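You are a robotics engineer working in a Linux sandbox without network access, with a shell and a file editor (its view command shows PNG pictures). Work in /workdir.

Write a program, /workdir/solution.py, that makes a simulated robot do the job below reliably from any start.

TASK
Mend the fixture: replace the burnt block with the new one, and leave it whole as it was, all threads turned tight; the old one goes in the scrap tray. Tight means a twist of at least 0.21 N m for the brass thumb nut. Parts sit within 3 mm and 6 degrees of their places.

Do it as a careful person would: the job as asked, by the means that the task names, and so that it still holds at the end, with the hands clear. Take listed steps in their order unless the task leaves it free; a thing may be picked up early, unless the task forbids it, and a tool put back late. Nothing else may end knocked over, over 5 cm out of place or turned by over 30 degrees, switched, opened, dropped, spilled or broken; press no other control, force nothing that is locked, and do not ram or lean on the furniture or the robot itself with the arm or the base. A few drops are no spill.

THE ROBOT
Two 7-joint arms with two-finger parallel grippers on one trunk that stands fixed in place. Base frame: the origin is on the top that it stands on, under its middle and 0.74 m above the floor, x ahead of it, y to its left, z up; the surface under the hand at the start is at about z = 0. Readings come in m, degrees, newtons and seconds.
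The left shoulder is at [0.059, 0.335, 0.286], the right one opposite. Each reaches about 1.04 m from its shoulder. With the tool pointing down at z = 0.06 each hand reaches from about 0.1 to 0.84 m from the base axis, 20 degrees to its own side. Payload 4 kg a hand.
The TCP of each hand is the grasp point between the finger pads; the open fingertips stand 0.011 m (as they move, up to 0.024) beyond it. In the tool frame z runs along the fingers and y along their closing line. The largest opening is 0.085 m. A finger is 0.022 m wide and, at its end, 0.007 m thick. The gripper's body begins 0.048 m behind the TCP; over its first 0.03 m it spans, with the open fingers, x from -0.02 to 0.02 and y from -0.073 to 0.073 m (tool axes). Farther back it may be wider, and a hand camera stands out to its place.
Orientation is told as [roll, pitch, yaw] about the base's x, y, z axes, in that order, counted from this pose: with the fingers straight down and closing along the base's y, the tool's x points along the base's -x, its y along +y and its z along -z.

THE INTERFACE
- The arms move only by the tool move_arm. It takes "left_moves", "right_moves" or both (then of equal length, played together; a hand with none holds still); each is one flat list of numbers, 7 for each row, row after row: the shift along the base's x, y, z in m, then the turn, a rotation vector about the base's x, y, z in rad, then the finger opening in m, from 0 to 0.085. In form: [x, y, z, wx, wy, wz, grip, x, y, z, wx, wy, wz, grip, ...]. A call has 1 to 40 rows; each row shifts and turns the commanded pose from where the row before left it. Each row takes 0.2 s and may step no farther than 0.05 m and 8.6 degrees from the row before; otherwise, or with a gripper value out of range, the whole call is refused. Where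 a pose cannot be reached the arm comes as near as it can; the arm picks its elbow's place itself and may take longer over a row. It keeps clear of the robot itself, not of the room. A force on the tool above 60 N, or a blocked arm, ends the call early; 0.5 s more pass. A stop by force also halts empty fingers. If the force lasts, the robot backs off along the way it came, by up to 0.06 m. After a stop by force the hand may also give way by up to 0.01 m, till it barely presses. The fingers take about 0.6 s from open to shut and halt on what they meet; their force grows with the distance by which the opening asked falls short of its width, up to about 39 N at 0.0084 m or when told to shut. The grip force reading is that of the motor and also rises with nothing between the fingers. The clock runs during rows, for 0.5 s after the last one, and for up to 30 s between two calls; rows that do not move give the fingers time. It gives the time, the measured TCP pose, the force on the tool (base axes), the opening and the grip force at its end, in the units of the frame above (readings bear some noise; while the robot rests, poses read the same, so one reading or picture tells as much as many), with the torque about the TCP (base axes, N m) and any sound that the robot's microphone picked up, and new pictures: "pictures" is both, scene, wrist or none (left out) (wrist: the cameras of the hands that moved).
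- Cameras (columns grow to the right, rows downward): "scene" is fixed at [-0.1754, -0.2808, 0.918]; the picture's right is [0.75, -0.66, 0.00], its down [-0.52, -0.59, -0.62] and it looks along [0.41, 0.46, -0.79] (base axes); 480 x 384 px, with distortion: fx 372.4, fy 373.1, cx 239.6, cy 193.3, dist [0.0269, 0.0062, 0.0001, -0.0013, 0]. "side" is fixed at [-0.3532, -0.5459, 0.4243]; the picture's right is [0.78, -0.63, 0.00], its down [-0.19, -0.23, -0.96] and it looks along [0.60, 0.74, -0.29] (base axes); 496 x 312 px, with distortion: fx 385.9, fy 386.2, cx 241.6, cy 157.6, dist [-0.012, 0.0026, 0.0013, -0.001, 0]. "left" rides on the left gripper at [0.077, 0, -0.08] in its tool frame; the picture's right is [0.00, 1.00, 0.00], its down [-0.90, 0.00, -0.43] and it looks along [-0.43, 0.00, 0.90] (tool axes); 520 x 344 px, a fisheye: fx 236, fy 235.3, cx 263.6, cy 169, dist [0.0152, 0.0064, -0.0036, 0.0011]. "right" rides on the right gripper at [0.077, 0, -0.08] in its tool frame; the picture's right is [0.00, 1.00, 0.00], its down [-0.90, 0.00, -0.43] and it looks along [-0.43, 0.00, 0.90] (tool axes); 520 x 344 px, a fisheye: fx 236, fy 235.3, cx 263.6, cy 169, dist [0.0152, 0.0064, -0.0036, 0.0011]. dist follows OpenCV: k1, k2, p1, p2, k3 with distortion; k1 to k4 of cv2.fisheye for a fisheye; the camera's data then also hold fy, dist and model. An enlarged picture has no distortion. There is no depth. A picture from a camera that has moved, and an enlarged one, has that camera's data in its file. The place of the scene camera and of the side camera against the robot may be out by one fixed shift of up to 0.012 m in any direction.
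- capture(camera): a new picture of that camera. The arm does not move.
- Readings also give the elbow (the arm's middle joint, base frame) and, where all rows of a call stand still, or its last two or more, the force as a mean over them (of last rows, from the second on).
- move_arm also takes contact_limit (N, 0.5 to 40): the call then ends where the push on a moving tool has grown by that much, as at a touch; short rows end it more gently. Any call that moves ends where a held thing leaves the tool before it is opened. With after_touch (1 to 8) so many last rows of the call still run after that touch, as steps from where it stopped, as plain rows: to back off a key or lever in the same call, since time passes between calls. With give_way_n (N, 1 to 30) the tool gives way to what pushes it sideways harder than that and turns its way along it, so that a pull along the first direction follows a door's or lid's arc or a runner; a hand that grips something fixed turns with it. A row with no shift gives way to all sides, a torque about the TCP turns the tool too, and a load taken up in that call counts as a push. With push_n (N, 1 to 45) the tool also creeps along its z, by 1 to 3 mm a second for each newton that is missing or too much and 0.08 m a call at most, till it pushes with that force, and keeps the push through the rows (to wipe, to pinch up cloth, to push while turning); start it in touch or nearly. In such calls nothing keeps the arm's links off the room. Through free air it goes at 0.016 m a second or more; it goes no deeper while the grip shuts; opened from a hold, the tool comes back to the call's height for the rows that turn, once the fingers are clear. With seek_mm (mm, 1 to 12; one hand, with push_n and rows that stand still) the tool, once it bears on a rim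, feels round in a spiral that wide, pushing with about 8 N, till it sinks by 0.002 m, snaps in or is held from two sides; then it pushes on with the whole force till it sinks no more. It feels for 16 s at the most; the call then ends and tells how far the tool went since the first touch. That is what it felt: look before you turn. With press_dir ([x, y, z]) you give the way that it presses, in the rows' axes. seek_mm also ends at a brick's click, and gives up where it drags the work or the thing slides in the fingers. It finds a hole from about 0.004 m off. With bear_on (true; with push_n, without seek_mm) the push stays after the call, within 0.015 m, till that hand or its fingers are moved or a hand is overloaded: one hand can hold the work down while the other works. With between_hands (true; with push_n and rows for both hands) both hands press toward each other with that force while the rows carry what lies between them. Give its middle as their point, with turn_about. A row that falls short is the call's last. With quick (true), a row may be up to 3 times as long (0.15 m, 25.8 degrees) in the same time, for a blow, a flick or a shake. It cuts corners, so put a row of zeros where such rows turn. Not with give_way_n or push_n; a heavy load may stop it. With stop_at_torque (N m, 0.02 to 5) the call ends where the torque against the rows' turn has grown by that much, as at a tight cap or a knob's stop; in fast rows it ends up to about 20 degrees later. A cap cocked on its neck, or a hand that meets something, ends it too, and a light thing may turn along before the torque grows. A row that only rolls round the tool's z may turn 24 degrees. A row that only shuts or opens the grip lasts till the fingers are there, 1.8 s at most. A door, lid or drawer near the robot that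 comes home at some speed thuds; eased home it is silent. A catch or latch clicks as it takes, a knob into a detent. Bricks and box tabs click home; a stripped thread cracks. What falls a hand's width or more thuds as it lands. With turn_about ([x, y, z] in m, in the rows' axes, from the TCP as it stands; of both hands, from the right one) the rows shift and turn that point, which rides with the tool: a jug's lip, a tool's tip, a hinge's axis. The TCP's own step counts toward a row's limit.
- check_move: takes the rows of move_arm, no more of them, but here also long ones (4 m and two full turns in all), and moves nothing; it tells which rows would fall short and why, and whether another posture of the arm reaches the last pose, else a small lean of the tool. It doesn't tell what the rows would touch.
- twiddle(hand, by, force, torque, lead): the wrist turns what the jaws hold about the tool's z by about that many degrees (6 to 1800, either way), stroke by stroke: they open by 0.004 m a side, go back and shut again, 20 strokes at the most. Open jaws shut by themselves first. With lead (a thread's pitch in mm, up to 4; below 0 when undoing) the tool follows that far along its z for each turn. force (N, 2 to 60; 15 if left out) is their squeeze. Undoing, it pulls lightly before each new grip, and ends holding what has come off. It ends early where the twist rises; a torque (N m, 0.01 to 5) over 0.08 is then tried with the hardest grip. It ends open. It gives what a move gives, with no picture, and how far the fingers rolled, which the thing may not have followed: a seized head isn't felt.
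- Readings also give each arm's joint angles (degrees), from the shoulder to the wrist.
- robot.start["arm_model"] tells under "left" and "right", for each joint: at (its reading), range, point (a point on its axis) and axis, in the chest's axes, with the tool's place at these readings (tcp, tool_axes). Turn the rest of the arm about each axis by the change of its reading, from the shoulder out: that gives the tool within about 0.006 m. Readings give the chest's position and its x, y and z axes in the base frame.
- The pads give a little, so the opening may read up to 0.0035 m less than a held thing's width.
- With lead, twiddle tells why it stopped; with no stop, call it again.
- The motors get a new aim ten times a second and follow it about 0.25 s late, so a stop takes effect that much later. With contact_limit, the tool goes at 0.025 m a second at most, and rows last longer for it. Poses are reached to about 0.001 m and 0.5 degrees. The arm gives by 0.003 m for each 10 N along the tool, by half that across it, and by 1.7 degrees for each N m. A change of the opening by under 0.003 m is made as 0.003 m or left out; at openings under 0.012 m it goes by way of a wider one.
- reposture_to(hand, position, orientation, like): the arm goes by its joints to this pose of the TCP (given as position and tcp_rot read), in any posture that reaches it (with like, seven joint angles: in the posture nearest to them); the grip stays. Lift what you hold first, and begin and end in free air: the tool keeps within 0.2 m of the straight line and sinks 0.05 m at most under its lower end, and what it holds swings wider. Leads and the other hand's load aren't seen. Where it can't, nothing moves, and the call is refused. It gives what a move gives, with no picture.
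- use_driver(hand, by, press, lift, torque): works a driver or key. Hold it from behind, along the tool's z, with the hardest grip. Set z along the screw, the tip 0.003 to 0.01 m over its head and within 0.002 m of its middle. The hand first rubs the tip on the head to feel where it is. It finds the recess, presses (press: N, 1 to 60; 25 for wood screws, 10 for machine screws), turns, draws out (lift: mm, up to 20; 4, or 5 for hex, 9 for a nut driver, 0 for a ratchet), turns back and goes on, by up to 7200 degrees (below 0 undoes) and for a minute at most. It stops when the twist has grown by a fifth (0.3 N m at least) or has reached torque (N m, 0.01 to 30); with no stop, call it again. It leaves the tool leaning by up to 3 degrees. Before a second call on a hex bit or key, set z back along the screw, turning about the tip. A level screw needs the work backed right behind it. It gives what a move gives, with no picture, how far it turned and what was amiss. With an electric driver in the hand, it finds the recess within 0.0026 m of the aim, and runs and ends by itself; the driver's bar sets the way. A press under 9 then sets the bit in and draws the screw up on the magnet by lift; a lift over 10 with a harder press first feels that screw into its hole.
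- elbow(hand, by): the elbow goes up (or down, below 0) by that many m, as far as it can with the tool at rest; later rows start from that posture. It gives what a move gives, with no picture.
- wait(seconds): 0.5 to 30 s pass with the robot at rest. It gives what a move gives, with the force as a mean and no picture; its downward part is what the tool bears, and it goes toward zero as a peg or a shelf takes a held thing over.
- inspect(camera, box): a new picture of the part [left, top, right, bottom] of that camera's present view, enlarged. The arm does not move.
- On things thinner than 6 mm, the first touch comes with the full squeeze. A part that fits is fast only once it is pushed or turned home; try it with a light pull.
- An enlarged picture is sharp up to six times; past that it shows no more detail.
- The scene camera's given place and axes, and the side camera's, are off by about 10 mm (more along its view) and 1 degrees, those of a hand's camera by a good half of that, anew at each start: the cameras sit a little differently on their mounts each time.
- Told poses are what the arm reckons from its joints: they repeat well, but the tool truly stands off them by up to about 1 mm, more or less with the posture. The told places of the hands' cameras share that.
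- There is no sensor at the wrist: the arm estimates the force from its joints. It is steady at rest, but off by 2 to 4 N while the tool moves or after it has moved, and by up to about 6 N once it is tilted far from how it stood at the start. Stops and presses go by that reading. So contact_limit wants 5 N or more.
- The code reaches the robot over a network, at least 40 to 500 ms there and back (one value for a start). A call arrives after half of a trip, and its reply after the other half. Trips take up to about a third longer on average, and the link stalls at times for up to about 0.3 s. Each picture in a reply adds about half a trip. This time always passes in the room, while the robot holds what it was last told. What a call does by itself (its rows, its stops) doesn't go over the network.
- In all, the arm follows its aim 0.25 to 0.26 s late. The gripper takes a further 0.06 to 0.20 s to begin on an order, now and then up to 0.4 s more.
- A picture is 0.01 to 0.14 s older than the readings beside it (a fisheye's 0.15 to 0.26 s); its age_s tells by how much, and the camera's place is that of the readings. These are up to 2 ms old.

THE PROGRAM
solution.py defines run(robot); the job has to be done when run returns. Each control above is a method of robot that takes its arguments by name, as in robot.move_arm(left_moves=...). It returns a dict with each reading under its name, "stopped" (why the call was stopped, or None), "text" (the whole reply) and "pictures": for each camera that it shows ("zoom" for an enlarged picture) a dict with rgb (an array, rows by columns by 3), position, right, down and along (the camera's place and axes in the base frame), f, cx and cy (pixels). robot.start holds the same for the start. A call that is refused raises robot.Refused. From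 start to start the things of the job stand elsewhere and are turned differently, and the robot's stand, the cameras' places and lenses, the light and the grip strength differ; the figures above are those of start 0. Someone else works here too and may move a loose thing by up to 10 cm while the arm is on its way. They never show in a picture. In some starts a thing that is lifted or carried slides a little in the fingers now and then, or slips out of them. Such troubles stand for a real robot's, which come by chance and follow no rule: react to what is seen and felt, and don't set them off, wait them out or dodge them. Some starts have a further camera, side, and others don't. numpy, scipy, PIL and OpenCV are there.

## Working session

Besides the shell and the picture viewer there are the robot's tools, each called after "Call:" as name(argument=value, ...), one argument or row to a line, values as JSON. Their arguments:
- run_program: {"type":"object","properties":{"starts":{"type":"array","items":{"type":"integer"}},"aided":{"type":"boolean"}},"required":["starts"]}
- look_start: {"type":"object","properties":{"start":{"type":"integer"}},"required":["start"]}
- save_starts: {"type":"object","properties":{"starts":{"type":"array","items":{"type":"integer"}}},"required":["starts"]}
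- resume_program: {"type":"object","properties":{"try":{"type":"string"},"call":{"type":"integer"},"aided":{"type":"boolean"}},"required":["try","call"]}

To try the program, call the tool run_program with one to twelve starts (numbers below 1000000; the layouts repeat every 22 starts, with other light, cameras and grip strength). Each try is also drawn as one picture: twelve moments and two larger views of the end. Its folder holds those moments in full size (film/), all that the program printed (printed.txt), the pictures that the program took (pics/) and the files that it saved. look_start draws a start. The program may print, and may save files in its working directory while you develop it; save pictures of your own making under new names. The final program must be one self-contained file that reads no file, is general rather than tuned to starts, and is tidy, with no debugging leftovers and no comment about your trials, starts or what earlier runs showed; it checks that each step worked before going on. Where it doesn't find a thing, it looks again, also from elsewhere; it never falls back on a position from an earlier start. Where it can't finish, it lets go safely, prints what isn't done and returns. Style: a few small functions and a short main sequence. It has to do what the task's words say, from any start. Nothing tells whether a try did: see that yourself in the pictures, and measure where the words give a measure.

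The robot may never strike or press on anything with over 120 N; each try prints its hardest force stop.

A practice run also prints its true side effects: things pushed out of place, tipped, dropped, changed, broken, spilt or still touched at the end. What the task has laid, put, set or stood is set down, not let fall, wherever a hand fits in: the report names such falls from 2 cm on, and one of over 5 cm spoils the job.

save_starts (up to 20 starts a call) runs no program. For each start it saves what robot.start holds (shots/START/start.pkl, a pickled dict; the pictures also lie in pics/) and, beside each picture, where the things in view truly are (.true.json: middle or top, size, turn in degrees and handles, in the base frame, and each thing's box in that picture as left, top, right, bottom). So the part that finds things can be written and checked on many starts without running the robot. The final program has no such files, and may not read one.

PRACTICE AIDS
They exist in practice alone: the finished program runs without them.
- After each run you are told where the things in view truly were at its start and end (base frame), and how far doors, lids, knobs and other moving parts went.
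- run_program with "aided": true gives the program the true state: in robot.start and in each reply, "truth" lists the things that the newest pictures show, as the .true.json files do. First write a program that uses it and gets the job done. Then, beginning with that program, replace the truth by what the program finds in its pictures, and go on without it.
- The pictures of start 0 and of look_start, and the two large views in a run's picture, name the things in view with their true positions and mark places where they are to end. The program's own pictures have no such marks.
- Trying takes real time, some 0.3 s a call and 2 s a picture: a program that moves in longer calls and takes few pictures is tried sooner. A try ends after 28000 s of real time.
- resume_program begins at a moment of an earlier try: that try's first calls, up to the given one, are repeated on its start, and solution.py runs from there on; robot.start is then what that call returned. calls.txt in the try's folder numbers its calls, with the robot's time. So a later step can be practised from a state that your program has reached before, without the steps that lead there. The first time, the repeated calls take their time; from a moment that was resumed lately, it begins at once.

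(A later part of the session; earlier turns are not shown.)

Call:
run_program(
  starts=[212,213,214,215,216,217,218,219,220,221,227,230],
  aided=true,
)

```text
start 212: the program ran to its end; ended at 1481 s after 573 calls; force stops 0; side effects: none; picture: runs/036_start212/film.png
truly, at the start (base frame, m): fixture base middle [0.252, 0.059, 0.071], turned -77.0 degrees; new block middle [0.059, -0.139, 0.015], turned 133.0 degrees; blue nest plate middle [0.252, 0.059, 0.083], turned -77.0 degrees; black spacer middle [0.234, 0.132, 0.1], turned -77.0 degrees; black spacer middle [0.269, -0.014, 0.1], turned -77.0 degrees; press bar middle [0.252, 0.059, 0.112], turned -77.0 degrees; brass thumb nut middle [0.234, 0.132, 0.133], turned -77.0 degrees; brass thumb nut middle [0.269, -0.014, 0.133], turned -77.0 degrees; burnt block middle [0.252, 0.059, 0.067], turned -77.0 degrees; scrap tray top [0.235, -0.31, 0.004], turned -90.0 degrees; bottom second small parts cabinet drawer middle [0.565, -0.151, 0.339], slid to 0.0 (shut 0.0, open 0.125); third second small parts cabinet drawer middle [0.565, -0.151, 0.412], slid to 0.0 (shut 0.0, open 0.125); bottom left small parts cabinet drawer middle [0.565, -0.054, 0.339], slid to 0.0 (shut 0.0, open 0.125); third left small parts cabinet drawer middle [0.565, -0.054, 0.412], slid to 0.0 (shut 0.0, open 0.125); bottom third small parts cabinet drawer middle [0.565, -0.248, 0.339], slid to 0.0 (shut 0.0, open 0.125); third third small parts cabinet drawer middle [0.565, -0.248, 0.412], slid to 0.0 (shut 0.0, open 0.125)
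truly, at the end (base frame, m): fixture base middle [0.252, 0.059, 0.071], turned -77.0 degrees; new block middle [0.252, 0.059, 0.067], turned 104.0 degrees; blue nest plate middle [0.252, 0.059, 0.083], turned -77.0 degrees; black spacer middle [0.234, 0.133, 0.1], turned -171.0 degrees; black spacer middle [0.269, -0.014, 0.1], turned -76.0 degrees; press bar middle [0.252, 0.06, 0.112], turned -77.0 degrees; brass thumb nut middle [0.234, 0.132, 0.133], turned -45.0 degrees; brass thumb nut middle [0.269, -0.014, 0.133], turned 84.0 degrees; burnt block middle [0.235, -0.296, 0.019], turned -90.0 degrees; scrap tray top [0.235, -0.31, 0.004], turned -90.0 degrees; top right small parts cabinet drawer middle [0.565, -0.346, 0.558], slid to 0.0 (shut 0.0, open 0.125); top third small parts cabinet drawer middle [0.565, -0.248, 0.558], slid to 0.0 (shut 0.0, open 0.125); second right small parts cabinet drawer middle [0.565, -0.346, 0.485], slid to 0.0 (shut 0.0, open 0.125); second third small parts cabinet drawer middle [0.565, -0.248, 0.485], slid to 0.0 (shut 0.0, open 0.125); top second small parts cabinet drawer middle [0.565, -0.151, 0.558], slid to 0.0 (shut 0.0, open 0.125); second second small parts cabinet drawer middle [0.565, -0.151, 0.485], slid to 0.0 (shut 0.0, open 0.125)
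truly, parts that move: bottom second small parts cabinet drawer slides from 0 (shut) to 125 (open) mm: 0 at the start, 0 to 0 on the way, 0 at the end; third second small parts cabinet drawer slides from 0 (shut) to 125 (open) mm: 0 at the start, 0 to 0 on the way, 0 at the end; bottom left small parts cabinet drawer slides from 0 (shut) to 125 (open) mm: 0 at the start, 0 to 0 on the way, 0 at the end; third left small parts cabinet drawer slides from 0 (shut) to 125 (open) mm: 0 at the start, 0 to 0 on the way, 0 at the end; bottom third small parts cabinet drawer slides from 0 (shut) to 125 (open) mm: 0 at the start, 0 to 0 on the way, 0 at the end; third third small parts cabinet drawer slides from 0 (shut) to 125 (open) mm: 0 at the start, 0 to 0 on the way, 0 at the end; second right small parts cabinet drawer slides from 0 (shut) to 125 (open) mm: 0 at the start, 0 to 0 on the way, 0 at the end; third right small parts cabinet drawer slides from 0 (shut) to 125 (open) mm: 0 at the start, 0 to 0 on the way, 0 at the end
t 1481.0 troubles 1 ['the thumb nut is not where it wa']

start 213: the program ran to its end; ended at 1527 s after 683 calls; force stops 0; side effects: none; picture: runs/036_start213/film.png
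truly, at the start (base frame, m): fixture base middle [0.175, 0.144, 0.071], turned -49.0 degrees; new block middle [0.066, -0.198, 0.015], turned -117.0 degrees; blue nest plate middle [0.175, 0.144, 0.083], turned -49.0 degrees; black spacer middle [0.125, 0.2, 0.1], turned -49.0 degrees; black spacer middle [0.224, 0.087, 0.1], turned -49.0 degrees; press bar middle [0.175, 0.144, 0.112], turned -49.0 degrees; brass thumb nut middle [0.125, 0.2, 0.133], turned -49.0 degrees; brass thumb nut middle [0.224, 0.087, 0.133], turned -49.0 degrees; burnt block middle [0.175, 0.144, 0.067], turned -49.0 degrees; scrap tray top [0.22, -0.121, 0.004], turned 69.0 degrees; bottom left small parts cabinet drawer middle [0.565, 0.045, 0.339], slid to 0.0 (shut 0.0, open 0.125); bottom second small parts cabinet drawer middle [0.565, -0.052, 0.339], slid to 0.0 (shut 0.0, open 0.125); third left small parts cabinet drawer middle [0.565, 0.045, 0.412], slid to 0.0 (shut 0.0, open 0.125); third second small parts cabinet drawer middle [0.565, -0.052, 0.412], slid to 0.0 (shut 0.0, open 0.125); second left small parts cabinet drawer middle [0.565, 0.045, 0.485], slid to 0.0 (shut 0.0, open 0.125); second second small parts cabinet drawer middle [0.565, -0.052, 0.485], slid to 0.0 (shut 0.0, open 0.125)
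truly, at the end (base frame, m): fixture base middle [0.175, 0.144, 0.071], turned -49.0 degrees; new block middle [0.174, 0.144, 0.067], turned -48.0 degrees; blue nest plate middle [0.175, 0.143, 0.083], turned -49.0 degrees; black spacer middle [0.125, 0.2, 0.1], turned -49.0 degrees; black spacer middle [0.224, 0.088, 0.1], turned -45.0 degrees; press bar middle [0.175, 0.144, 0.112], turned -49.0 degrees; brass thumb nut middle [0.125, 0.2, 0.133], turned 50.0 degrees; brass thumb nut middle [0.224, 0.087, 0.133], turned 179.0 degrees; burnt block middle [0.23, -0.093, 0.019], turned -21.0 degrees; scrap tray top [0.22, -0.121, 0.004], turned 69.0 degrees; top right small parts cabinet drawer middle [0.565, -0.246, 0.558], slid to 0.0 (shut 0.0, open 0.125); second right small parts cabinet drawer middle [0.565, -0.246, 0.485], slid to 0.0 (shut 0.0, open 0.125); top third small parts cabinet drawer middle [0.565, -0.149, 0.558], slid to 0.0 (shut 0.0, open 0.125); second third small parts cabinet drawer middle [0.565, -0.149, 0.485], slid to 0.0 (shut 0.0, open 0.125); third right small parts cabinet drawer middle [0.565, -0.246, 0.412], slid to 0.0 (shut 0.0, open 0.125); top second small parts cabinet drawer middle [0.565, -0.052, 0.558], slid to 0.0 (shut 0.0, open 0.125)
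truly, parts that move: bottom left small parts cabinet drawer slides from 0 (shut) to 125 (open) mm: 0 at the start, 0 to 0 on the way, 0 at the end; bottom second small parts cabinet drawer slides from 0 (shut) to 125 (open) mm: 0 at the start, 0 to 0 on the way, 0 at the end; third left small parts cabinet drawer slides from 0 (shut) to 125 (open) mm: 0 at the start, 0 to 0 on the way, 0 at the end; third second small parts cabinet drawer slides from 0 (shut) to 125 (open) mm: 0 at the start, 0 to 0 on the way, 0 at the end; second left small parts cabinet drawer slides from 0 (shut) to 125 (open) mm: 0 at the start, 0 to 0 on the way, 0 at the end; second second small parts cabinet drawer slides from 0 (shut) to 125 (open) mm: 0 at the start, 0 to 0 on the way, 0 at the end; second right small parts cabinet drawer slides from 0 (shut) to 125 (open) mm: 0 at the start, 0 to 0 on the way, 0 at the end; third right small parts cabinet drawer slides from 0 (shut) to 125 (open) mm: 0 at the start, 0 to 0 on the way, 0 at the end
t 1527.0 troubles 0 []

start 214: the program ran to its end; ended at 1887 s after 769 calls; force stops 0; side effects: none; picture: runs/036_start214/film.png
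truly, at the start (base frame, m): fixture base middle [0.156, 0.146, 0.071], turned -96.0 degrees; new block middle [0.01, -0.199, 0.015], turned -84.0 degrees; blue nest plate middle [0.156, 0.146, 0.083], turned -96.0 degrees; black spacer middle [0.165, 0.22, 0.1], turned -96.0 degrees; black spacer middle [0.148, 0.071, 0.1], turned -96.0 degrees; press bar middle [0.156, 0.146, 0.112], turned -96.0 degrees; brass thumb nut middle [0.165, 0.22, 0.133], turned -96.0 degrees; brass thumb nut middle [0.148, 0.071, 0.133], turned -96.0 degrees; burnt block middle [0.156, 0.146, 0.067], turned -96.0 degrees; scrap tray top [0.277, -0.117, 0.004], turned -94.0 degrees; bottom left small parts cabinet drawer middle [0.565, -0.055, 0.339], slid to 0.0 (shut 0.0, open 0.125); third left small parts cabinet drawer middle [0.565, -0.055, 0.412], slid to 0.0 (shut 0.0, open 0.125); leaflet middle [0.497, 0.03, 0.133], turned -93.0 degrees; bottom second small parts cabinet drawer middle [0.565, -0.152, 0.339], slid to 0.0 (shut 0.0, open 0.125); second left small parts cabinet drawer middle [0.565, -0.055, 0.485], slid to 0.0 (shut 0.0, open 0.125); third second small parts cabinet drawer middle [0.565, -0.152, 0.412], slid to 0.0 (shut 0.0, open 0.125)
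truly, at the end (base frame, m): fixture base middle [0.156, 0.146, 0.071], turned -96.0 degrees; new block middle [0.156, 0.146, 0.067], turned 84.0 degrees; blue nest plate middle [0.156, 0.145, 0.083], turned -96.0 degrees; black spacer middle [0.165, 0.221, 0.1], turned -59.0 degrees; black spacer middle [0.148, 0.071, 0.1], turned -96.0 degrees; press bar middle [0.156, 0.145, 0.112], turned -96.0 degrees; brass thumb nut middle [0.164, 0.22, 0.133], turned 159.0 degrees; brass thumb nut middle [0.148, 0.071, 0.133], turned 119.0 degrees; burnt block middle [0.277, -0.102, 0.019], turned -124.0 degrees; scrap tray top [0.277, -0.117, 0.004], turned -94.0 degrees; top right small parts cabinet drawer middle [0.565, -0.346, 0.558], slid to 0.0 (shut 0.0, open 0.125); top third small parts cabinet drawer middle [0.565, -0.249, 0.558], slid to 0.0 (shut 0.0, open 0.125); second right small parts cabinet drawer middle [0.565, -0.346, 0.485], slid to 0.0 (shut 0.0, open 0.125); second third small parts cabinet drawer middle [0.565, -0.249, 0.485], slid to 0.0 (shut 0.0, open 0.125); top second small parts cabinet drawer middle [0.565, -0.152, 0.558], slid to 0.0 (shut 0.0, open 0.125); second second small parts cabinet drawer middle [0.565, -0.152, 0.485], slid to 0.0 (shut 0.0, open 0.125)
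truly, parts that move: bottom left small parts cabinet drawer slides from 0 (shut) to 125 (open) mm: 0 at the start, 0 to 0 on the way, 0 at the end; third left small parts cabinet drawer slides from 0 (shut) to 125 (open) mm: 0 at the start, 0 to 0 on the way, 0 at the end; bottom second small parts cabinet drawer slides from 0 (shut) to 125 (open) mm: 0 at the start, 0 to 0 on the way, 0 at the end; second left small parts cabinet drawer slides from 0 (shut) to 125 (open) mm: 0 at the start, 0 to 0 on the way, 0 at the end; third second small parts cabinet drawer slides from 0 (shut) to 125 (open) mm: 0 at the start, 0 to 0 on the way, 0 at the end; second right small parts cabinet drawer slides from 0 (shut) to 125 (open) mm: 0 at the start, 0 to 0 on the way, 0 at the end; third right small parts cabinet drawer slides from 0 (shut) to 125 (open) mm: 0 at the start, 0 to 0 on the way, 0 at the end; second third small parts cabinet drawer slides from 0 (shut) to 125 (open) mm: 0 at the start, 0 to 0 on the way, 0 at the end
DROP nest plate put [0.2831 0.1481 0.1006]
DROP nest plate put [0.2702 0.2178 0.1166]
t 1887.1 troubles 2 ['the arm was stopped on its way']

start 215: the program ran to its end; ended at 2160 s after 961 calls; force stops 0; side effects: none; picture: runs/036_start215/film.png
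truly, at the start (base frame, m): fixture base middle [0.216, 0.128, 0.071], turned -109.0 degrees; new block middle [0.077, -0.214, 0.015], turned -135.0 degrees; blue nest plate middle [0.216, 0.128, 0.083], turned -109.0 degrees; black spacer middle [0.24, 0.199, 0.1], turned -109.0 degrees; black spacer middle [0.192, 0.057, 0.1], turned -109.0 degrees; press bar middle [0.216, 0.128, 0.112], turned -109.0 degrees; brass thumb nut middle [0.24, 0.199, 0.133], turned -109.0 degrees; brass thumb nut middle [0.192, 0.057, 0.133], turned -109.0 degrees; burnt block middle [0.216, 0.128, 0.067], turned -109.0 degrees; scrap tray top [0.235, -0.21, 0.004], turned -90.0 degrees; bottom second small parts cabinet drawer middle [0.565, -0.052, 0.339], slid to 0.0 (shut 0.0, open 0.125); third second small parts cabinet drawer middle [0.565, -0.052, 0.412], slid to 0.0 (shut 0.0, open 0.125); bottom third small parts cabinet drawer middle [0.565, -0.149, 0.339], slid to 0.0 (shut 0.0, open 0.125); third third small parts cabinet drawer middle [0.565, -0.149, 0.412], slid to 0.0 (shut 0.0, open 0.125); bottom left small parts cabinet drawer middle [0.565, 0.045, 0.339], slid to 0.0 (shut 0.0, open 0.125); third left small parts cabinet drawer middle [0.565, 0.045, 0.412], slid to 0.0 (shut 0.0, open 0.125)
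truly, at the end (base frame, m): fixture base middle [0.216, 0.128, 0.071], turned -109.0 degrees; new block middle [0.152, -0.077, 0.015], turned -151.0 degrees; blue nest plate middle [0.099, 0.187, 0.006], turned -115.0 degrees; black spacer middle [0.013, 0.167, 0.015], turned -45.0 degrees; black spacer middle [0.31, -0.445, 0.015], turned 158.0 degrees; press bar middle [0.31, 0.027, 0.013], turned -120.0 degrees; brass thumb nut middle [0.221, 0.325, 0.008], turned -159.0 degrees; brass thumb nut middle [0.275, 0.29, 0.008], turned 180.0 degrees; burnt block middle [0.216, 0.128, 0.067], turned -109.0 degrees; scrap tray top [0.235, -0.21, 0.004], turned -90.0 degrees; top left small parts cabinet drawer middle [0.565, 0.045, 0.558], slid to 0.0 (shut 0.0, open 0.125); second left small parts cabinet drawer middle [0.565, 0.045, 0.485], slid to 0.0 (shut 0.0, open 0.125)
truly, parts that move: bottom second small parts cabinet drawer slides from 0 (shut) to 125 (open) mm: 0 at the start, 0 to 0 on the way, 0 at the end; third second small parts cabinet drawer slides from 0 (shut) to 125 (open) mm: 0 at the start, 0 to 0 on the way, 0 at the end; bottom third small parts cabinet drawer slides from 0 (shut) to 125 (open) mm: 0 at the start, 0 to 0 on the way, 0 at the end; third third small parts cabinet drawer slides from 0 (shut) to 125 (open) mm: 0 at the start, 0 to 0 on the way, 0 at the end; bottom left small parts cabinet drawer slides from 0 (shut) to 125 (open) mm: 0 at the start, 0 to 0 on the way, 0 at the end; third left small parts cabinet drawer slides from 0 (shut) to 125 (open) mm: 0 at the start, 0 to 0 on the way, 0 at the end; third right small parts cabinet drawer slides from 0 (shut) to 125 (open) mm: 0 at the start, 0 to 0 on the way, 0 at the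 end; bottom right small parts cabinet drawer slides from 0 (shut) to 125 (open) mm: 0 at the start, 0 to 0 on the way, 0 at the end
DROP nest plate put [0.122 0.148 0.166]
The fixture is not mended: the nest plate lies upside down
t 2159.4 troubles 24 ['the arm was stopped on its way', 'the nest plate is not to be seen', 'the nest plate lies upside down', 'there is no way to move the nest']

start 216: the program ran to its end; ended at 1455 s after 619 calls; force stops 0; side effects: none; picture: runs/036_start216/film.png
truly, at the start (base frame, m): fixture base middle [0.151, 0.589, 0.071], turned -141.0 degrees; new block middle [0.012, 0.212, 0.015], turned -127.0 degrees; blue nest plate middle [0.151, 0.589, 0.083], turned -141.0 degrees; black spacer middle [0.209, 0.636, 0.1], turned -141.0 degrees; black spacer middle [0.093, 0.541, 0.1], turned -141.0 degrees; press bar middle [0.151, 0.589, 0.112], turned -141.0 degrees; brass thumb nut middle [0.209, 0.636, 0.133], turned -141.0 degrees; brass thumb nut middle [0.093, 0.541, 0.133], turned -141.0 degrees; burnt block middle [0.151, 0.589, 0.067], turned -141.0 degrees; scrap tray top [0.185, 0.14, 0.004], turned -90.0 degrees; bottom right small parts cabinet drawer middle [0.515, 0.104, 0.339], slid to 0.0 (shut 0.0, open 0.125); third right small parts cabinet drawer middle [0.515, 0.104, 0.412], slid to 0.0 (shut 0.0, open 0.125); bottom third small parts cabinet drawer middle [0.515, 0.201, 0.339], slid to 0.0 (shut 0.0, open 0.125); second right small parts cabinet drawer middle [0.515, 0.104, 0.485], slid to 0.0 (shut 0.0, open 0.125); third third small parts cabinet drawer middle [0.515, 0.201, 0.412], slid to 0.0 (shut 0.0, open 0.125); second third small parts cabinet drawer middle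 [0.515, 0.201, 0.485], slid to 0.0 (shut 0.0, open 0.125)
truly, at the end (base frame, m): fixture base middle [0.151, 0.589, 0.071], turned -141.0 degrees; new block middle [0.15, 0.589, 0.067], turned 39.0 degrees; blue nest plate middle [0.151, 0.588, 0.083], turned -141.0 degrees; black spacer middle [0.209, 0.636, 0.1], turned -141.0 degrees; black spacer middle [0.093, 0.541, 0.1], turned -164.0 degrees; press bar middle [0.151, 0.589, 0.112], turned -141.0 degrees; brass thumb nut middle [0.209, 0.636, 0.133], turned 91.0 degrees; brass thumb nut middle [0.093, 0.541, 0.133], turned 114.0 degrees; burnt block middle [0.185, 0.124, 0.019], turned 90.0 degrees; scrap tray top [0.185, 0.14, 0.004], turned -90.0 degrees; top second small parts cabinet drawer middle [0.515, 0.298, 0.558], slid to 0.0 (shut 0.0, open 0.125); top left small parts cabinet drawer middle [0.515, 0.395, 0.558], slid to 0.0 (shut 0.0, open 0.125); top third small parts cabinet drawer middle [0.515, 0.201, 0.558], slid to 0.0 (shut 0.0, open 0.125); second second small parts cabinet drawer middle [0.515, 0.298, 0.485], slid to 0.0 (shut 0.0, open 0.125); second left small parts cabinet drawer middle [0.515, 0.395, 0.485], slid to 0.0 (shut 0.0, open 0.125); second third small parts cabinet drawer middle [0.515, 0.201, 0.485], slid to 0.0 (shut 0.0, open 0.125)
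truly, parts that move: bottom right small parts cabinet drawer slides from 0 (shut) to 125 (open) mm: 0 at the start, 0 to 0 on the way, 0 at the end; third right small parts cabinet drawer slides from 0 (shut) to 125 (open) mm: 0 at the start, 0 to 0 on the way, 0 at the end; bottom third small parts cabinet drawer slides from 0 (shut) to 125 (open) mm: 0 at the start, 0 to 0 on the way, 0 at the end; second right small parts cabinet drawer slides from 0 (shut) to 125 (open) mm: 0 at the start, 0 to 0 on the way, 0 at the end; third third small parts cabinet drawer slides from 0 (shut) to 125 (open) mm: 0 at the start, 0 to 0 on the way, 0 at the end; second third small parts cabinet drawer slides from 0 (shut) to 125 (open) mm: 0 at the start, 0 to 0 on the way, 0 at the end; second second small parts cabinet drawer slides from 0 (shut) to 125 (open) mm: 0 at the start, 0 to 0 on the way, 0 at the end; third second small parts cabinet drawer slides from 0 (shut) to 125 (open) mm: 0 at the start, 0 to 0 on the way, 0 at the end
t 1455.3 troubles 1 ['the arm was stopped on its way']

start 217: the program ran to its end; ended at 1787 s after 814 calls; force stops 0; side effects: none; picture: runs/036_start217/film.png
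truly, at the start (base frame, m): fixture base middle [0.167, 0.029, 0.071], turned -119.0 degrees; new block middle [0.08, -0.208, 0.015], turned -110.0 degrees; blue nest plate middle [0.167, 0.029, 0.083], turned -119.0 degrees; black spacer middle [0.204, 0.095, 0.1], turned -119.0 degrees; black spacer middle [0.131, -0.037, 0.1], turned -119.0 degrees; press bar middle [0.167, 0.029, 0.112], turned -119.0 degrees; brass thumb nut middle [0.204, 0.095, 0.133], turned -119.0 degrees; brass thumb nut middle [0.131, -0.037, 0.133], turned -119.0 degrees; burnt block middle [0.167, 0.029, 0.067], turned -119.0 degrees; scrap tray top [0.235, -0.21, 0.004], turned -90.0 degrees; third left small parts cabinet drawer middle [0.565, 0.045, 0.412], slid to 0.0 (shut 0.0, open 0.125); third third small parts cabinet drawer middle [0.565, -0.149, 0.412], slid to 0.0 (shut 0.0, open 0.125); second left small parts cabinet drawer middle [0.565, 0.045, 0.485], slid to 0.0 (shut 0.0, open 0.125); bottom third small parts cabinet drawer middle [0.565, -0.149, 0.339], slid to 0.0 (shut 0.0, open 0.125); bottom left small parts cabinet drawer middle [0.565, 0.045, 0.339], slid to 0.0 (shut 0.0, open 0.125); second third small parts cabinet drawer middle [0.565, -0.149, 0.485], slid to 0.0 (shut 0.0, open 0.125)
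truly, at the end (base frame, m): fixture base middle [0.167, 0.029, 0.071], turned -119.0 degrees; new block middle [0.168, 0.029, 0.067], turned -119.0 degrees; blue nest plate middle [0.168, 0.03, 0.083], turned -119.0 degrees; black spacer middle [0.204, 0.095, 0.1], turned -96.0 degrees; black spacer middle [0.131, -0.037, 0.1], turned -177.0 degrees; press bar middle [0.167, 0.03, 0.112], turned -119.0 degrees; brass thumb nut middle [0.204, 0.095, 0.133], turned 3.0 degrees; brass thumb nut middle [0.131, -0.036, 0.133], turned -29.0 degrees; burnt block middle [0.235, -0.18, 0.019], turned -180.0 degrees; scrap tray top [0.235, -0.21, 0.004], turned -90.0 degrees; top right small parts cabinet drawer middle [0.565, -0.246, 0.558], slid to 0.0 (shut 0.0, open 0.125); second right small parts cabinet drawer middle [0.565, -0.246, 0.485], slid to 0.0 (shut 0.0, open 0.125); top third small parts cabinet drawer middle [0.565, -0.149, 0.558], slid to 0.0 (shut 0.0, open 0.125); second third small parts cabinet drawer middle [0.565, -0.149, 0.485], slid to 0.0 (shut 0.0, open 0.125); third right small parts cabinet drawer middle [0.565, -0.246, 0.412], slid to 0.0 (shut 0.0, open 0.125); top second small parts cabinet drawer middle [0.565, -0.052, 0.558], slid to 0.0 (shut 0.0, open 0.125)
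truly, parts that move: third left small parts cabinet drawer slides from 0 (shut) to 125 (open) mm: 0 at the start, 0 to 0 on the way, 0 at the end; third third small parts cabinet drawer slides from 0 (shut) to 125 (open) mm: 0 at the start, 0 to 0 on the way, 0 at the end; second left small parts cabinet drawer slides from 0 (shut) to 125 (open) mm: 0 at the start, 0 to 0 on the way, 0 at the end; bottom third small parts cabinet drawer slides from 0 (shut) to 125 (open) mm: 0 at the start, 0 to 0 on the way, 0 at the end; bottom left small parts cabinet drawer slides from 0 (shut) to 125 (open) mm: 0 at the start, 0 to 0 on the way, 0 at the end; second third small parts cabinet drawer slides from 0 (shut) to 125 (open) mm: 0 at the start, 0 to 0 on the way, 0 at the end; third right small parts cabinet drawer slides from 0 (shut) to 125 (open) mm: 0 at the start, 0 to 0 on the way, 0 at the end; third second small parts cabinet drawer slides from 0 (shut) to 125 (open) mm: 0 at the start, 0 to 0 on the way, 0 at the end
DROP thumb nut put [0.212  0.1325 0.1892]
t 1787.0 troubles 3 ['the arm was stopped on its way', 'the thumb nut does not rest wher', 'the thumb nut is not where it wa']

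start 218: the program ran to its end; ended at 1427 s after 620 calls; force stops 0; side effects: none; picture: runs/036_start218/film.png
truly, at the start (base frame, m): fixture base middle [0.161, 0.076, 0.071], turned -108.0 degrees; new block middle [0.082, -0.143, 0.015], turned -40.0 degrees; blue nest plate middle [0.161, 0.076, 0.083], turned -108.0 degrees; black spacer middle [0.184, 0.148, 0.1], turned -108.0 degrees; black spacer middle [0.137, 0.005, 0.1], turned -108.0 degrees; press bar middle [0.161, 0.076, 0.112], turned -108.0 degrees; brass thumb nut middle [0.184, 0.148, 0.133], turned -108.0 degrees; brass thumb nut middle [0.137, 0.005, 0.133], turned -108.0 degrees; burnt block middle [0.161, 0.076, 0.067], turned -108.0 degrees; scrap tray top [0.235, -0.26, 0.004], turned -90.0 degrees; bottom second small parts cabinet drawer middle [0.565, -0.102, 0.339], slid to 0.0 (shut 0.0, open 0.125); bottom third small parts cabinet drawer middle [0.565, -0.199, 0.339], slid to 0.0 (shut 0.0, open 0.125); third second small parts cabinet drawer middle [0.565, -0.102, 0.412], slid to 0.0 (shut 0.0, open 0.125); third third small parts cabinet drawer middle [0.565, -0.199, 0.412], slid to 0.0 (shut 0.0, open 0.125); bottom left small parts cabinet drawer middle [0.565, -0.005, 0.339], slid to 0.0 (shut 0.0, open 0.125); third left small parts cabinet drawer middle [0.565, -0.005, 0.412], slid to 0.0 (shut 0.0, open 0.125)
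truly, at the end (base frame, m): fixture base middle [0.161, 0.076, 0.071], turned -108.0 degrees; new block middle [0.161, 0.077, 0.067], turned 72.0 degrees; blue nest plate middle [0.161, 0.077, 0.083], turned -108.0 degrees; black spacer middle [0.184, 0.147, 0.1], turned -112.0 degrees; black spacer middle [0.138, 0.005, 0.1], turned -131.0 degrees; press bar middle [0.16, 0.076, 0.112], turned -108.0 degrees; brass thumb nut middle [0.184, 0.148, 0.133], turned 149.0 degrees; brass thumb nut middle [0.138, 0.005, 0.133], turned -33.0 degrees; burnt block middle [0.236, -0.246, 0.019], turned -90.0 degrees; scrap tray top [0.235, -0.26, 0.004], turned -90.0 degrees; top right small parts cabinet drawer middle [0.565, -0.296, 0.558], slid to 0.0 (shut 0.0, open 0.125); top third small parts cabinet drawer middle [0.565, -0.199, 0.558], slid to 0.0 (shut 0.0, open 0.125); second right small parts cabinet drawer middle [0.565, -0.296, 0.485], slid to 0.0 (shut 0.0, open 0.125); second third small parts cabinet drawer middle [0.565, -0.199, 0.485], slid to 0.0 (shut 0.0, open 0.125); top second small parts cabinet drawer middle [0.565, -0.102, 0.558], slid to 0.0 (shut 0.0, open 0.125); third right small parts cabinet drawer middle [0.565, -0.296, 0.412], slid to 0.0 (shut 0.0, open 0.125)
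truly, parts that move: bottom second small parts cabinet drawer slides from 0 (shut) to 125 (open) mm: 0 at the start, 0 to 0 on the way, 0 at the end; bottom third small parts cabinet drawer slides from 0 (shut) to 125 (open) mm: 0 at the start, 0 to 0 on the way, 0 at the end; third second small parts cabinet drawer slides from 0 (shut) to 125 (open) mm: 0 at the start, 0 to 0 on the way, 0 at the end; third third small parts cabinet drawer slides from 0 (shut) to 125 (open) mm: 0 at the start, 0 to 0 on the way, 0 at the end; bottom left small parts cabinet drawer slides from 0 (shut) to 125 (open) mm: 0 at the start, 0 to 0 on the way, 0 at the end; third left small parts cabinet drawer slides from 0 (shut) to 125 (open) mm: 0 at the start, 0 to 0 on the way, 0 at the end; third right small parts cabinet drawer slides from 0 (shut) to 125 (open) mm: 0 at the start, 0 to 0 on the way, 0 at the end; bottom right small parts cabinet drawer slides from 0 (shut) to 125 (open) mm: 0 at the start, 0 to 0 on the way, 0 at the end
t 1427.2 troubles 0 []

start 219: the program ran to its end; ended at 1577 s after 561 calls; force stops 0; side effects: none; picture: runs/036_start219/film.png
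truly, at the start (base frame, m): fixture base middle [0.273, 0.134, 0.071], turned -87.0 degrees; new block middle [0.028, -0.159, 0.015], turned -26.0 degrees; blue nest plate middle [0.273, 0.134, 0.083], turned -87.0 degrees; black spacer middle [0.269, 0.209, 0.1], turned -87.0 degrees; black spacer middle [0.276, 0.06, 0.1], turned -87.0 degrees; press bar middle [0.273, 0.134, 0.112], turned -87.0 degrees; brass thumb nut middle [0.269, 0.209, 0.133], turned -87.0 degrees; brass thumb nut middle [0.276, 0.06, 0.133], turned -87.0 degrees; burnt block middle [0.273, 0.134, 0.067], turned -87.0 degrees; scrap tray top [0.235, -0.21, 0.004], turned -90.0 degrees; third second small parts cabinet drawer middle [0.565, -0.052, 0.412], slid to 0.0 (shut 0.0, open 0.125); bottom second small parts cabinet drawer middle [0.565, -0.052, 0.339], slid to 0.0 (shut 0.0, open 0.125); second second small parts cabinet drawer middle [0.565, -0.052, 0.485], slid to 0.0 (shut 0.0, open 0.125); third third small parts cabinet drawer middle [0.565, -0.149, 0.412], slid to 0.0 (shut 0.0, open 0.125); third left small parts cabinet drawer middle [0.565, 0.045, 0.412], slid to 0.0 (shut 0.0, open 0.125); bottom third small parts cabinet drawer middle [0.565, -0.149, 0.339], slid to 0.0 (shut 0.0, open 0.125)
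truly, at the end (base frame, m): fixture base middle [0.273, 0.135, 0.071], turned -87.0 degrees; new block middle [0.273, 0.134, 0.067], turned 93.0 degrees; blue nest plate middle [0.273, 0.135, 0.083], turned -87.0 degrees; black spacer middle [0.27, 0.209, 0.1], turned -19.0 degrees; black spacer middle [0.277, 0.06, 0.1], turned -157.0 degrees; press bar middle [0.273, 0.135, 0.112], turned -87.0 degrees; brass thumb nut middle [0.269, 0.209, 0.133], turned 122.0 degrees; brass thumb nut middle [0.276, 0.06, 0.133], turned -170.0 degrees; burnt block middle [0.236, -0.195, 0.019], turned -120.0 degrees; scrap tray top [0.235, -0.21, 0.004], turned -90.0 degrees; top right small parts cabinet drawer middle [0.565, -0.246, 0.558], slid to 0.0 (shut 0.0, open 0.125); second right small parts cabinet drawer middle [0.565, -0.246, 0.485], slid to 0.0 (shut 0.0, open 0.125); top third small parts cabinet drawer middle [0.565, -0.149, 0.558], slid to 0.0 (shut 0.0, open 0.125); second third small parts cabinet drawer middle [0.565, -0.149, 0.485], slid to 0.0 (shut 0.0, open 0.125); third right small parts cabinet drawer middle [0.565, -0.246, 0.412], slid to 0.0 (shut 0.0, open 0.125); top second small parts cabinet drawer middle [0.565, -0.052, 0.558], slid to 0.0 (shut 0.0, open 0.125)
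truly, parts that move: third second small parts cabinet drawer slides from 0 (shut) to 125 (open) mm: 0 at the start, 0 to 0 on the way, 0 at the end; bottom second small parts cabinet drawer slides from 0 (shut) to 125 (open) mm: 0 at the start, 0 to 0 on the way, 0 at the end; second second small parts cabinet drawer slides from 0 (shut) to 125 (open) mm: 0 at the start, 0 to 0 on the way, 0 at the end; third third small parts cabinet drawer slides from 0 (shut) to 125 (open) mm: 0 at the start, 0 to 0 on the way, 0 at the end; third left small parts cabinet drawer slides from 0 (shut) to 125 (open) mm: 0 at the start, 0 to 0 on the way, 0 at the end; bottom third small parts cabinet drawer slides from 0 (shut) to 125 (open) mm: 0 at the start, 0 to 0 on the way, 0 at the end; second right small parts cabinet drawer slides from 0 (shut) to 125 (open) mm: 0 at the start, 0 to 0 on the way, 0 at the end; third right small parts cabinet drawer slides from 0 (shut) to 125 (open) mm: 0 at the start, 0 to 0 on the way, 0 at the end
t 1576.5 troubles 0 []

start 220: the program ran to its end; ended at 1462 s after 604 calls; force stops 0; side effects: none; picture: runs/036_start220/film.png
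truly, at the start (base frame, m): fixture base middle [0.221, 0.25, 0.071], turned -114.0 degrees; new block middle [0.059, -0.102, 0.015], turned -37.0 degrees; blue nest plate middle [0.22, 0.25, 0.083], turned -114.0 degrees; black spacer middle [0.251, 0.319, 0.1], turned -114.0 degrees; black spacer middle [0.19, 0.181, 0.1], turned -114.0 degrees; press bar middle [0.22, 0.25, 0.112], turned -114.0 degrees; brass thumb nut middle [0.251, 0.319, 0.133], turned -114.0 degrees; brass thumb nut middle [0.19, 0.181, 0.133], turned -114.0 degrees; burnt block middle [0.22, 0.25, 0.067], turned -114.0 degrees; scrap tray top [0.235, -0.16, 0.004], turned -90.0 degrees; bottom second small parts cabinet drawer middle [0.565, -0.002, 0.339], slid to 0.0 (shut 0.0, open 0.125); bottom left small parts cabinet drawer middle [0.565, 0.095, 0.339], slid to 0.0 (shut 0.0, open 0.125); third second small parts cabinet drawer middle [0.565, -0.002, 0.412], slid to 0.0 (shut 0.0, open 0.125); bottom third small parts cabinet drawer middle [0.565, -0.099, 0.339], slid to 0.0 (shut 0.0, open 0.125); third third small parts cabinet drawer middle [0.565, -0.099, 0.412], slid to 0.0 (shut 0.0, open 0.125); second second small parts cabinet drawer middle [0.565, -0.002, 0.485], slid to 0.0 (shut 0.0, open 0.125)
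truly, at the end (base frame, m): fixture base middle [0.221, 0.25, 0.071], turned -114.0 degrees; new block middle [0.221, 0.25, 0.067], turned 66.0 degrees; blue nest plate middle [0.22, 0.251, 0.083], turned -113.0 degrees; black spacer middle [0.191, 0.181, 0.1], turned -108.0 degrees; press bar middle [0.22, 0.251, 0.112], turned -113.0 degrees; brass thumb nut middle [0.251, 0.319, 0.133], turned -150.0 degrees; brass thumb nut middle [0.191, 0.181, 0.133], turned 99.0 degrees; burnt block middle [0.235, -0.13, 0.019], turned 180.0 degrees; scrap tray top [0.235, -0.16, 0.004], turned -90.0 degrees; top right small parts cabinet drawer middle [0.565, -0.196, 0.558], slid to 0.0 (shut 0.0, open 0.125); second right small parts cabinet drawer middle [0.565, -0.196, 0.485], slid to 0.0 (shut 0.0, open 0.125); top third small parts cabinet drawer middle [0.565, -0.099, 0.558], slid to 0.0 (shut 0.0, open 0.125); top left small parts cabinet drawer middle [0.565, 0.095, 0.558], slid to 0.0 (shut 0.0, open 0.125); third right small parts cabinet drawer middle [0.565, -0.196, 0.412], slid to 0.0 (shut 0.0, open 0.125); second third small parts cabinet drawer middle [0.565, -0.099, 0.485], slid to 0.0 (shut 0.0, open 0.125); second left small parts cabinet drawer middle [0.565, 0.095, 0.485], slid to 0.0 (shut 0.0, open 0.125)
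truly, parts that move: bottom second small parts cabinet drawer slides from 0 (shut) to 125 (open) mm: 0 at the start, 0 to 0 on the way, 0 at the end; bottom left small parts cabinet drawer slides from 0 (shut) to 125 (open) mm: 0 at the start, 0 to 0 on the way, 0 at the end; third second small parts cabinet drawer slides from 0 (shut) to 125 (open) mm: 0 at the start, 0 to 0 on the way, 0 at the end; bottom third small parts cabinet drawer slides from 0 (shut) to 125 (open) mm: 0 at the start, 0 to 0 on the way, 0 at the end; third third small parts cabinet drawer slides from 0 (shut) to 125 (open) mm: 0 at the start, 0 to 0 on the way, 0 at the end; second second small parts cabinet drawer slides from 0 (shut) to 125 (open) mm: 0 at the start, 0 to 0 on the way, 0 at the end; second right small parts cabinet drawer slides from 0 (shut) to 125 (open) mm: 0 at the start, 0 to 0 on the way, 0 at the end; third right small parts cabinet drawer slides from 0 (shut) to 125 (open) mm: 0 at the start, 0 to 0 on the way, 0 at the end
t 1461.5 troubles 0 []

start 221: the program ran to its end; ended at 1746 s after 735 calls; force stops 0; side effects: none; picture: runs/036_start221/film.png
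truly, at the start (base frame, m): fixture base middle [0.212, -0.045, 0.071], turned -87.0 degrees; new block middle [0.022, -0.139, 0.015], turned 172.0 degrees; blue nest plate middle [0.212, -0.045, 0.083], turned -87.0 degrees; black spacer middle [0.208, 0.03, 0.1], turned -87.0 degrees; black spacer middle [0.217, -0.12, 0.1], turned -87.0 degrees; press bar middle [0.212, -0.045, 0.112], turned -87.0 degrees; brass thumb nut middle [0.208, 0.03, 0.133], turned -87.0 degrees; brass thumb nut middle [0.217, -0.12, 0.133], turned -87.0 degrees; burnt block middle [0.212, -0.045, 0.067], turned -87.0 degrees; scrap tray top [0.235, -0.31, 0.004], turned -90.0 degrees; bottom left small parts cabinet drawer middle [0.565, -0.055, 0.339], slid to 0.0 (shut 0.0, open 0.125); third left small parts cabinet drawer middle [0.565, -0.055, 0.412], slid to 0.0 (shut 0.0, open 0.125); second left small parts cabinet drawer middle [0.565, -0.055, 0.485], slid to 0.0 (shut 0.0, open 0.125); third right small parts cabinet drawer middle [0.565, -0.346, 0.412], slid to 0.0 (shut 0.0, open 0.125); bottom right small parts cabinet drawer middle [0.565, -0.346, 0.339], slid to 0.0 (shut 0.0, open 0.125); third third small parts cabinet drawer middle [0.565, -0.249, 0.412], slid to 0.0 (shut 0.0, open 0.125)
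truly, at the end (base frame, m): fixture base middle [0.212, -0.045, 0.071], turned -87.0 degrees; new block middle [0.212, -0.044, 0.067], turned -87.0 degrees; blue nest plate middle [0.212, -0.045, 0.083], turned -86.0 degrees; black spacer middle [0.208, 0.03, 0.1], turned 54.0 degrees; black spacer middle [0.217, -0.12, 0.1], turned -63.0 degrees; press bar middle [0.212, -0.045, 0.112], turned -87.0 degrees; brass thumb nut middle [0.208, 0.03, 0.133], turned -176.0 degrees; brass thumb nut middle [0.216, -0.12, 0.133], turned 110.0 degrees; burnt block middle [0.236, -0.314, 0.019], turned -90.0 degrees; scrap tray top [0.235, -0.31, 0.004], turned -90.0 degrees; top right small parts cabinet drawer middle [0.565, -0.346, 0.558], slid to 0.0 (shut 0.0, open 0.125); top third small parts cabinet drawer middle [0.565, -0.249, 0.558], slid to 0.0 (shut 0.0, open 0.125); second right small parts cabinet drawer middle [0.565, -0.346, 0.485], slid to 0.0 (shut 0.0, open 0.125); second third small parts cabinet drawer middle [0.565, -0.249, 0.485], slid to 0.0 (shut 0.0, open 0.125); top second small parts cabinet drawer middle [0.565, -0.152, 0.558], slid to 0.0 (shut 0.0, open 0.125); third right small parts cabinet drawer middle [0.565, -0.346, 0.412], slid to 0.0 (shut 0.0, open 0.125)
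truly, parts that move: bottom left small parts cabinet drawer slides from 0 (shut) to 125 (open) mm: 0 at the start, 0 to 0 on the way, 0 at the end; third left small parts cabinet drawer slides from 0 (shut) to 125 (open) mm: 0 at the start, 0 to 0 on the way, 0 at the end; second left small parts cabinet drawer slides from 0 (shut) to 125 (open) mm: 0 at the start, 0 to 0 on the way, 0 at the end; third right small parts cabinet drawer slides from 0 (shut) to 125 (open) mm: 0 at the start, 0 to 0 on the way, 0 at the end; bottom right small parts cabinet drawer slides from 0 (shut) to 125 (open) mm: 0 at the start, 0 to 0 on the way, 0 at the end; third third small parts cabinet drawer slides from 0 (shut) to 125 (open) mm: 0 at the start, 0 to 0 on the way, 0 at the end; bottom third small parts cabinet drawer slides from 0 (shut) to 125 (open) mm: 0 at the start, 0 to 0 on the way, 0 at the end; second right small parts cabinet drawer slides from 0 (shut) to 125 (open) mm: 0 at the start, 0 to 0 on the way, 0 at the end
t 1745.5 troubles 2 ['the thumb nut is not where it wa']

start 227: the program ran to its end; ended at 1633 s after 712 calls; force stops 0; side effects: none; picture: runs/036_start227/film.png
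truly, at the start (base frame, m): fixture base middle [0.255, 0.046, 0.071], turned -89.0 degrees; new block middle [-0.006, -0.158, 0.015], turned 99.0 degrees; blue nest plate middle [0.255, 0.046, 0.083], turned -89.0 degrees; black spacer middle [0.254, 0.121, 0.1], turned -89.0 degrees; black spacer middle [0.257, -0.029, 0.1], turned -89.0 degrees; press bar middle [0.255, 0.046, 0.112], turned -89.0 degrees; brass thumb nut middle [0.254, 0.121, 0.133], turned -89.0 degrees; brass thumb nut middle [0.257, -0.029, 0.133], turned -89.0 degrees; burnt block middle [0.255, 0.046, 0.067], turned -89.0 degrees; scrap tray top [0.235, -0.31, 0.004], turned -90.0 degrees; third second small parts cabinet drawer middle [0.565, -0.152, 0.412], slid to 0.0 (shut 0.0, open 0.125); bottom second small parts cabinet drawer middle [0.565, -0.152, 0.339], slid to 0.0 (shut 0.0, open 0.125); second second small parts cabinet drawer middle [0.565, -0.152, 0.485], slid to 0.0 (shut 0.0, open 0.125); third third small parts cabinet drawer middle [0.565, -0.249, 0.412], slid to 0.0 (shut 0.0, open 0.125); third left small parts cabinet drawer middle [0.565, -0.055, 0.412], slid to 0.0 (shut 0.0, open 0.125); bottom third small parts cabinet drawer middle [0.565, -0.249, 0.339], slid to 0.0 (shut 0.0, open 0.125)
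truly, at the end (base frame, m): fixture base middle [0.256, 0.046, 0.071], turned -89.0 degrees; new block middle [0.256, 0.047, 0.067], turned 91.0 degrees; blue nest plate middle [0.256, 0.046, 0.083], turned -89.0 degrees; black spacer middle [0.254, 0.121, 0.1], turned -96.0 degrees; black spacer middle [0.257, -0.029, 0.1], turned -23.0 degrees; press bar middle [0.256, 0.046, 0.112], turned -89.0 degrees; brass thumb nut middle [0.254, 0.121, 0.133], turned 80.0 degrees; brass thumb nut middle [0.257, -0.029, 0.133], turned 124.0 degrees; burnt block middle [0.235, -0.295, 0.019], turned -120.0 degrees; scrap tray top [0.235, -0.31, 0.004], turned -90.0 degrees; top right small parts cabinet drawer middle [0.565, -0.346, 0.558], slid to 0.0 (shut 0.0, open 0.125); top third small parts cabinet drawer middle [0.565, -0.249, 0.558], slid to 0.0 (shut 0.0, open 0.125); second right small parts cabinet drawer middle [0.565, -0.346, 0.485], slid to 0.0 (shut 0.0, open 0.125); second third small parts cabinet drawer middle [0.565, -0.249, 0.485], slid to 0.0 (shut 0.0, open 0.125); top second small parts cabinet drawer middle [0.565, -0.152, 0.558], slid to 0.0 (shut 0.0, open 0.125); second second small parts cabinet drawer middle [0.565, -0.152, 0.485], slid to 0.0 (shut 0.0, open 0.125)
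truly, parts that move: third second small parts cabinet drawer slides from 0 (shut) to 125 (open) mm: 0 at the start, 0 to 0 on the way, 0 at the end; bottom second small parts cabinet drawer slides from 0 (shut) to 125 (open) mm: 0 at the start, 0 to 0 on the way, 0 at the end; second second small parts cabinet drawer slides from 0 (shut) to 125 (open) mm: 0 at the start, 0 to 0 on the way, 0 at the end; third third small parts cabinet drawer slides from 0 (shut) to 125 (open) mm: 0 at the start, 0 to 0 on the way, 0 at the end; third left small parts cabinet drawer slides from 0 (shut) to 125 (open) mm: 0 at the start, 0 to 0 on the way, 0 at the end; bottom third small parts cabinet drawer slides from 0 (shut) to 125 (open) mm: 0 at the start, 0 to 0 on the way, 0 at the end; second right small parts cabinet drawer slides from 0 (shut) to 125 (open) mm: 0 at the start, 0 to 0 on the way, 0 at the end; third right small parts cabinet drawer slides from 0 (shut) to 125 (open) mm: 0 at the start, 0 to 0 on the way, 0 at the end
DROP press bar put [ 0.2855 -0.1636  0.1125]
t 1632.6 troubles 4 ['the arm was stopped on its way', 'the new block has been moved', 'the new block is not where it wa', 'the press bar does not rest wher']

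start 230: the program ran to its end; ended at 1496 s after 646 calls; force stops 0; side effects: none; picture: runs/036_start230/film.png
truly, at the start (base frame, m): fixture base middle [0.202, -0.086, 0.071], turned 107.0 degrees; new block middle [-0.012, -0.132, 0.015], turned 168.0 degrees; blue nest plate middle [0.202, -0.086, 0.083], turned 107.0 degrees; black spacer middle [0.225, -0.158, 0.1], turned 107.0 degrees; black spacer middle [0.18, -0.014, 0.1], turned 107.0 degrees; press bar middle [0.202, -0.086, 0.112], turned 107.0 degrees; brass thumb nut middle [0.225, -0.158, 0.133], turned 107.0 degrees; brass thumb nut middle [0.18, -0.014, 0.133], turned 107.0 degrees; burnt block middle [0.202, -0.086, 0.067], turned 107.0 degrees; scrap tray top [0.015, 0.16, 0.004], turned 90.0 degrees
truly, at the end (base frame, m): fixture base middle [0.203, -0.086, 0.071], turned 108.0 degrees; new block middle [0.203, -0.087, 0.067], turned -72.0 degrees; blue nest plate middle [0.203, -0.087, 0.083], turned 108.0 degrees; black spacer middle [0.225, -0.158, 0.1], turned -113.0 degrees; black spacer middle [0.18, -0.015, 0.1], turned -28.0 degrees; press bar middle [0.202, -0.086, 0.112], turned 108.0 degrees; brass thumb nut middle [0.225, -0.158, 0.133], turned 1.0 degrees; brass thumb nut middle [0.18, -0.015, 0.133], turned 2.0 degrees; burnt block middle [0.017, 0.159, 0.019], turned 0.0 degrees; scrap tray top [0.015, 0.16, 0.004], turned 90.0 degrees
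truly, parts that move: bottom left small parts cabinet drawer slides from 0 (shut) to 125 (open) mm: 0 at the start, 0 to 0 on the way, 0 at the end; bottom second small parts cabinet drawer slides from 0 (shut) to 125 (open) mm: 0 at the start, 0 to 0 on the way, 0 at the end; third left small parts cabinet drawer slides from 0 (shut) to 125 (open) mm: 0 at the start, 0 to 0 on the way, 0 at the end; bottom third small parts cabinet drawer slides from 0 (shut) to 125 (open) mm: 0 at the start, 0 to 0 on the way, 0 at the end; bottom right small parts cabinet drawer slides from 0 (shut) to 125 (open) mm: 0 at the start, 0 to 0 on the way, 0 at the end; third second small parts cabinet drawer slides from 0 (shut) to 125 (open) mm: 0 at the start, 0 to 0 on the way, 0 at the end
t 1495.9 troubles 1 ['the spacer is not where it was']
```

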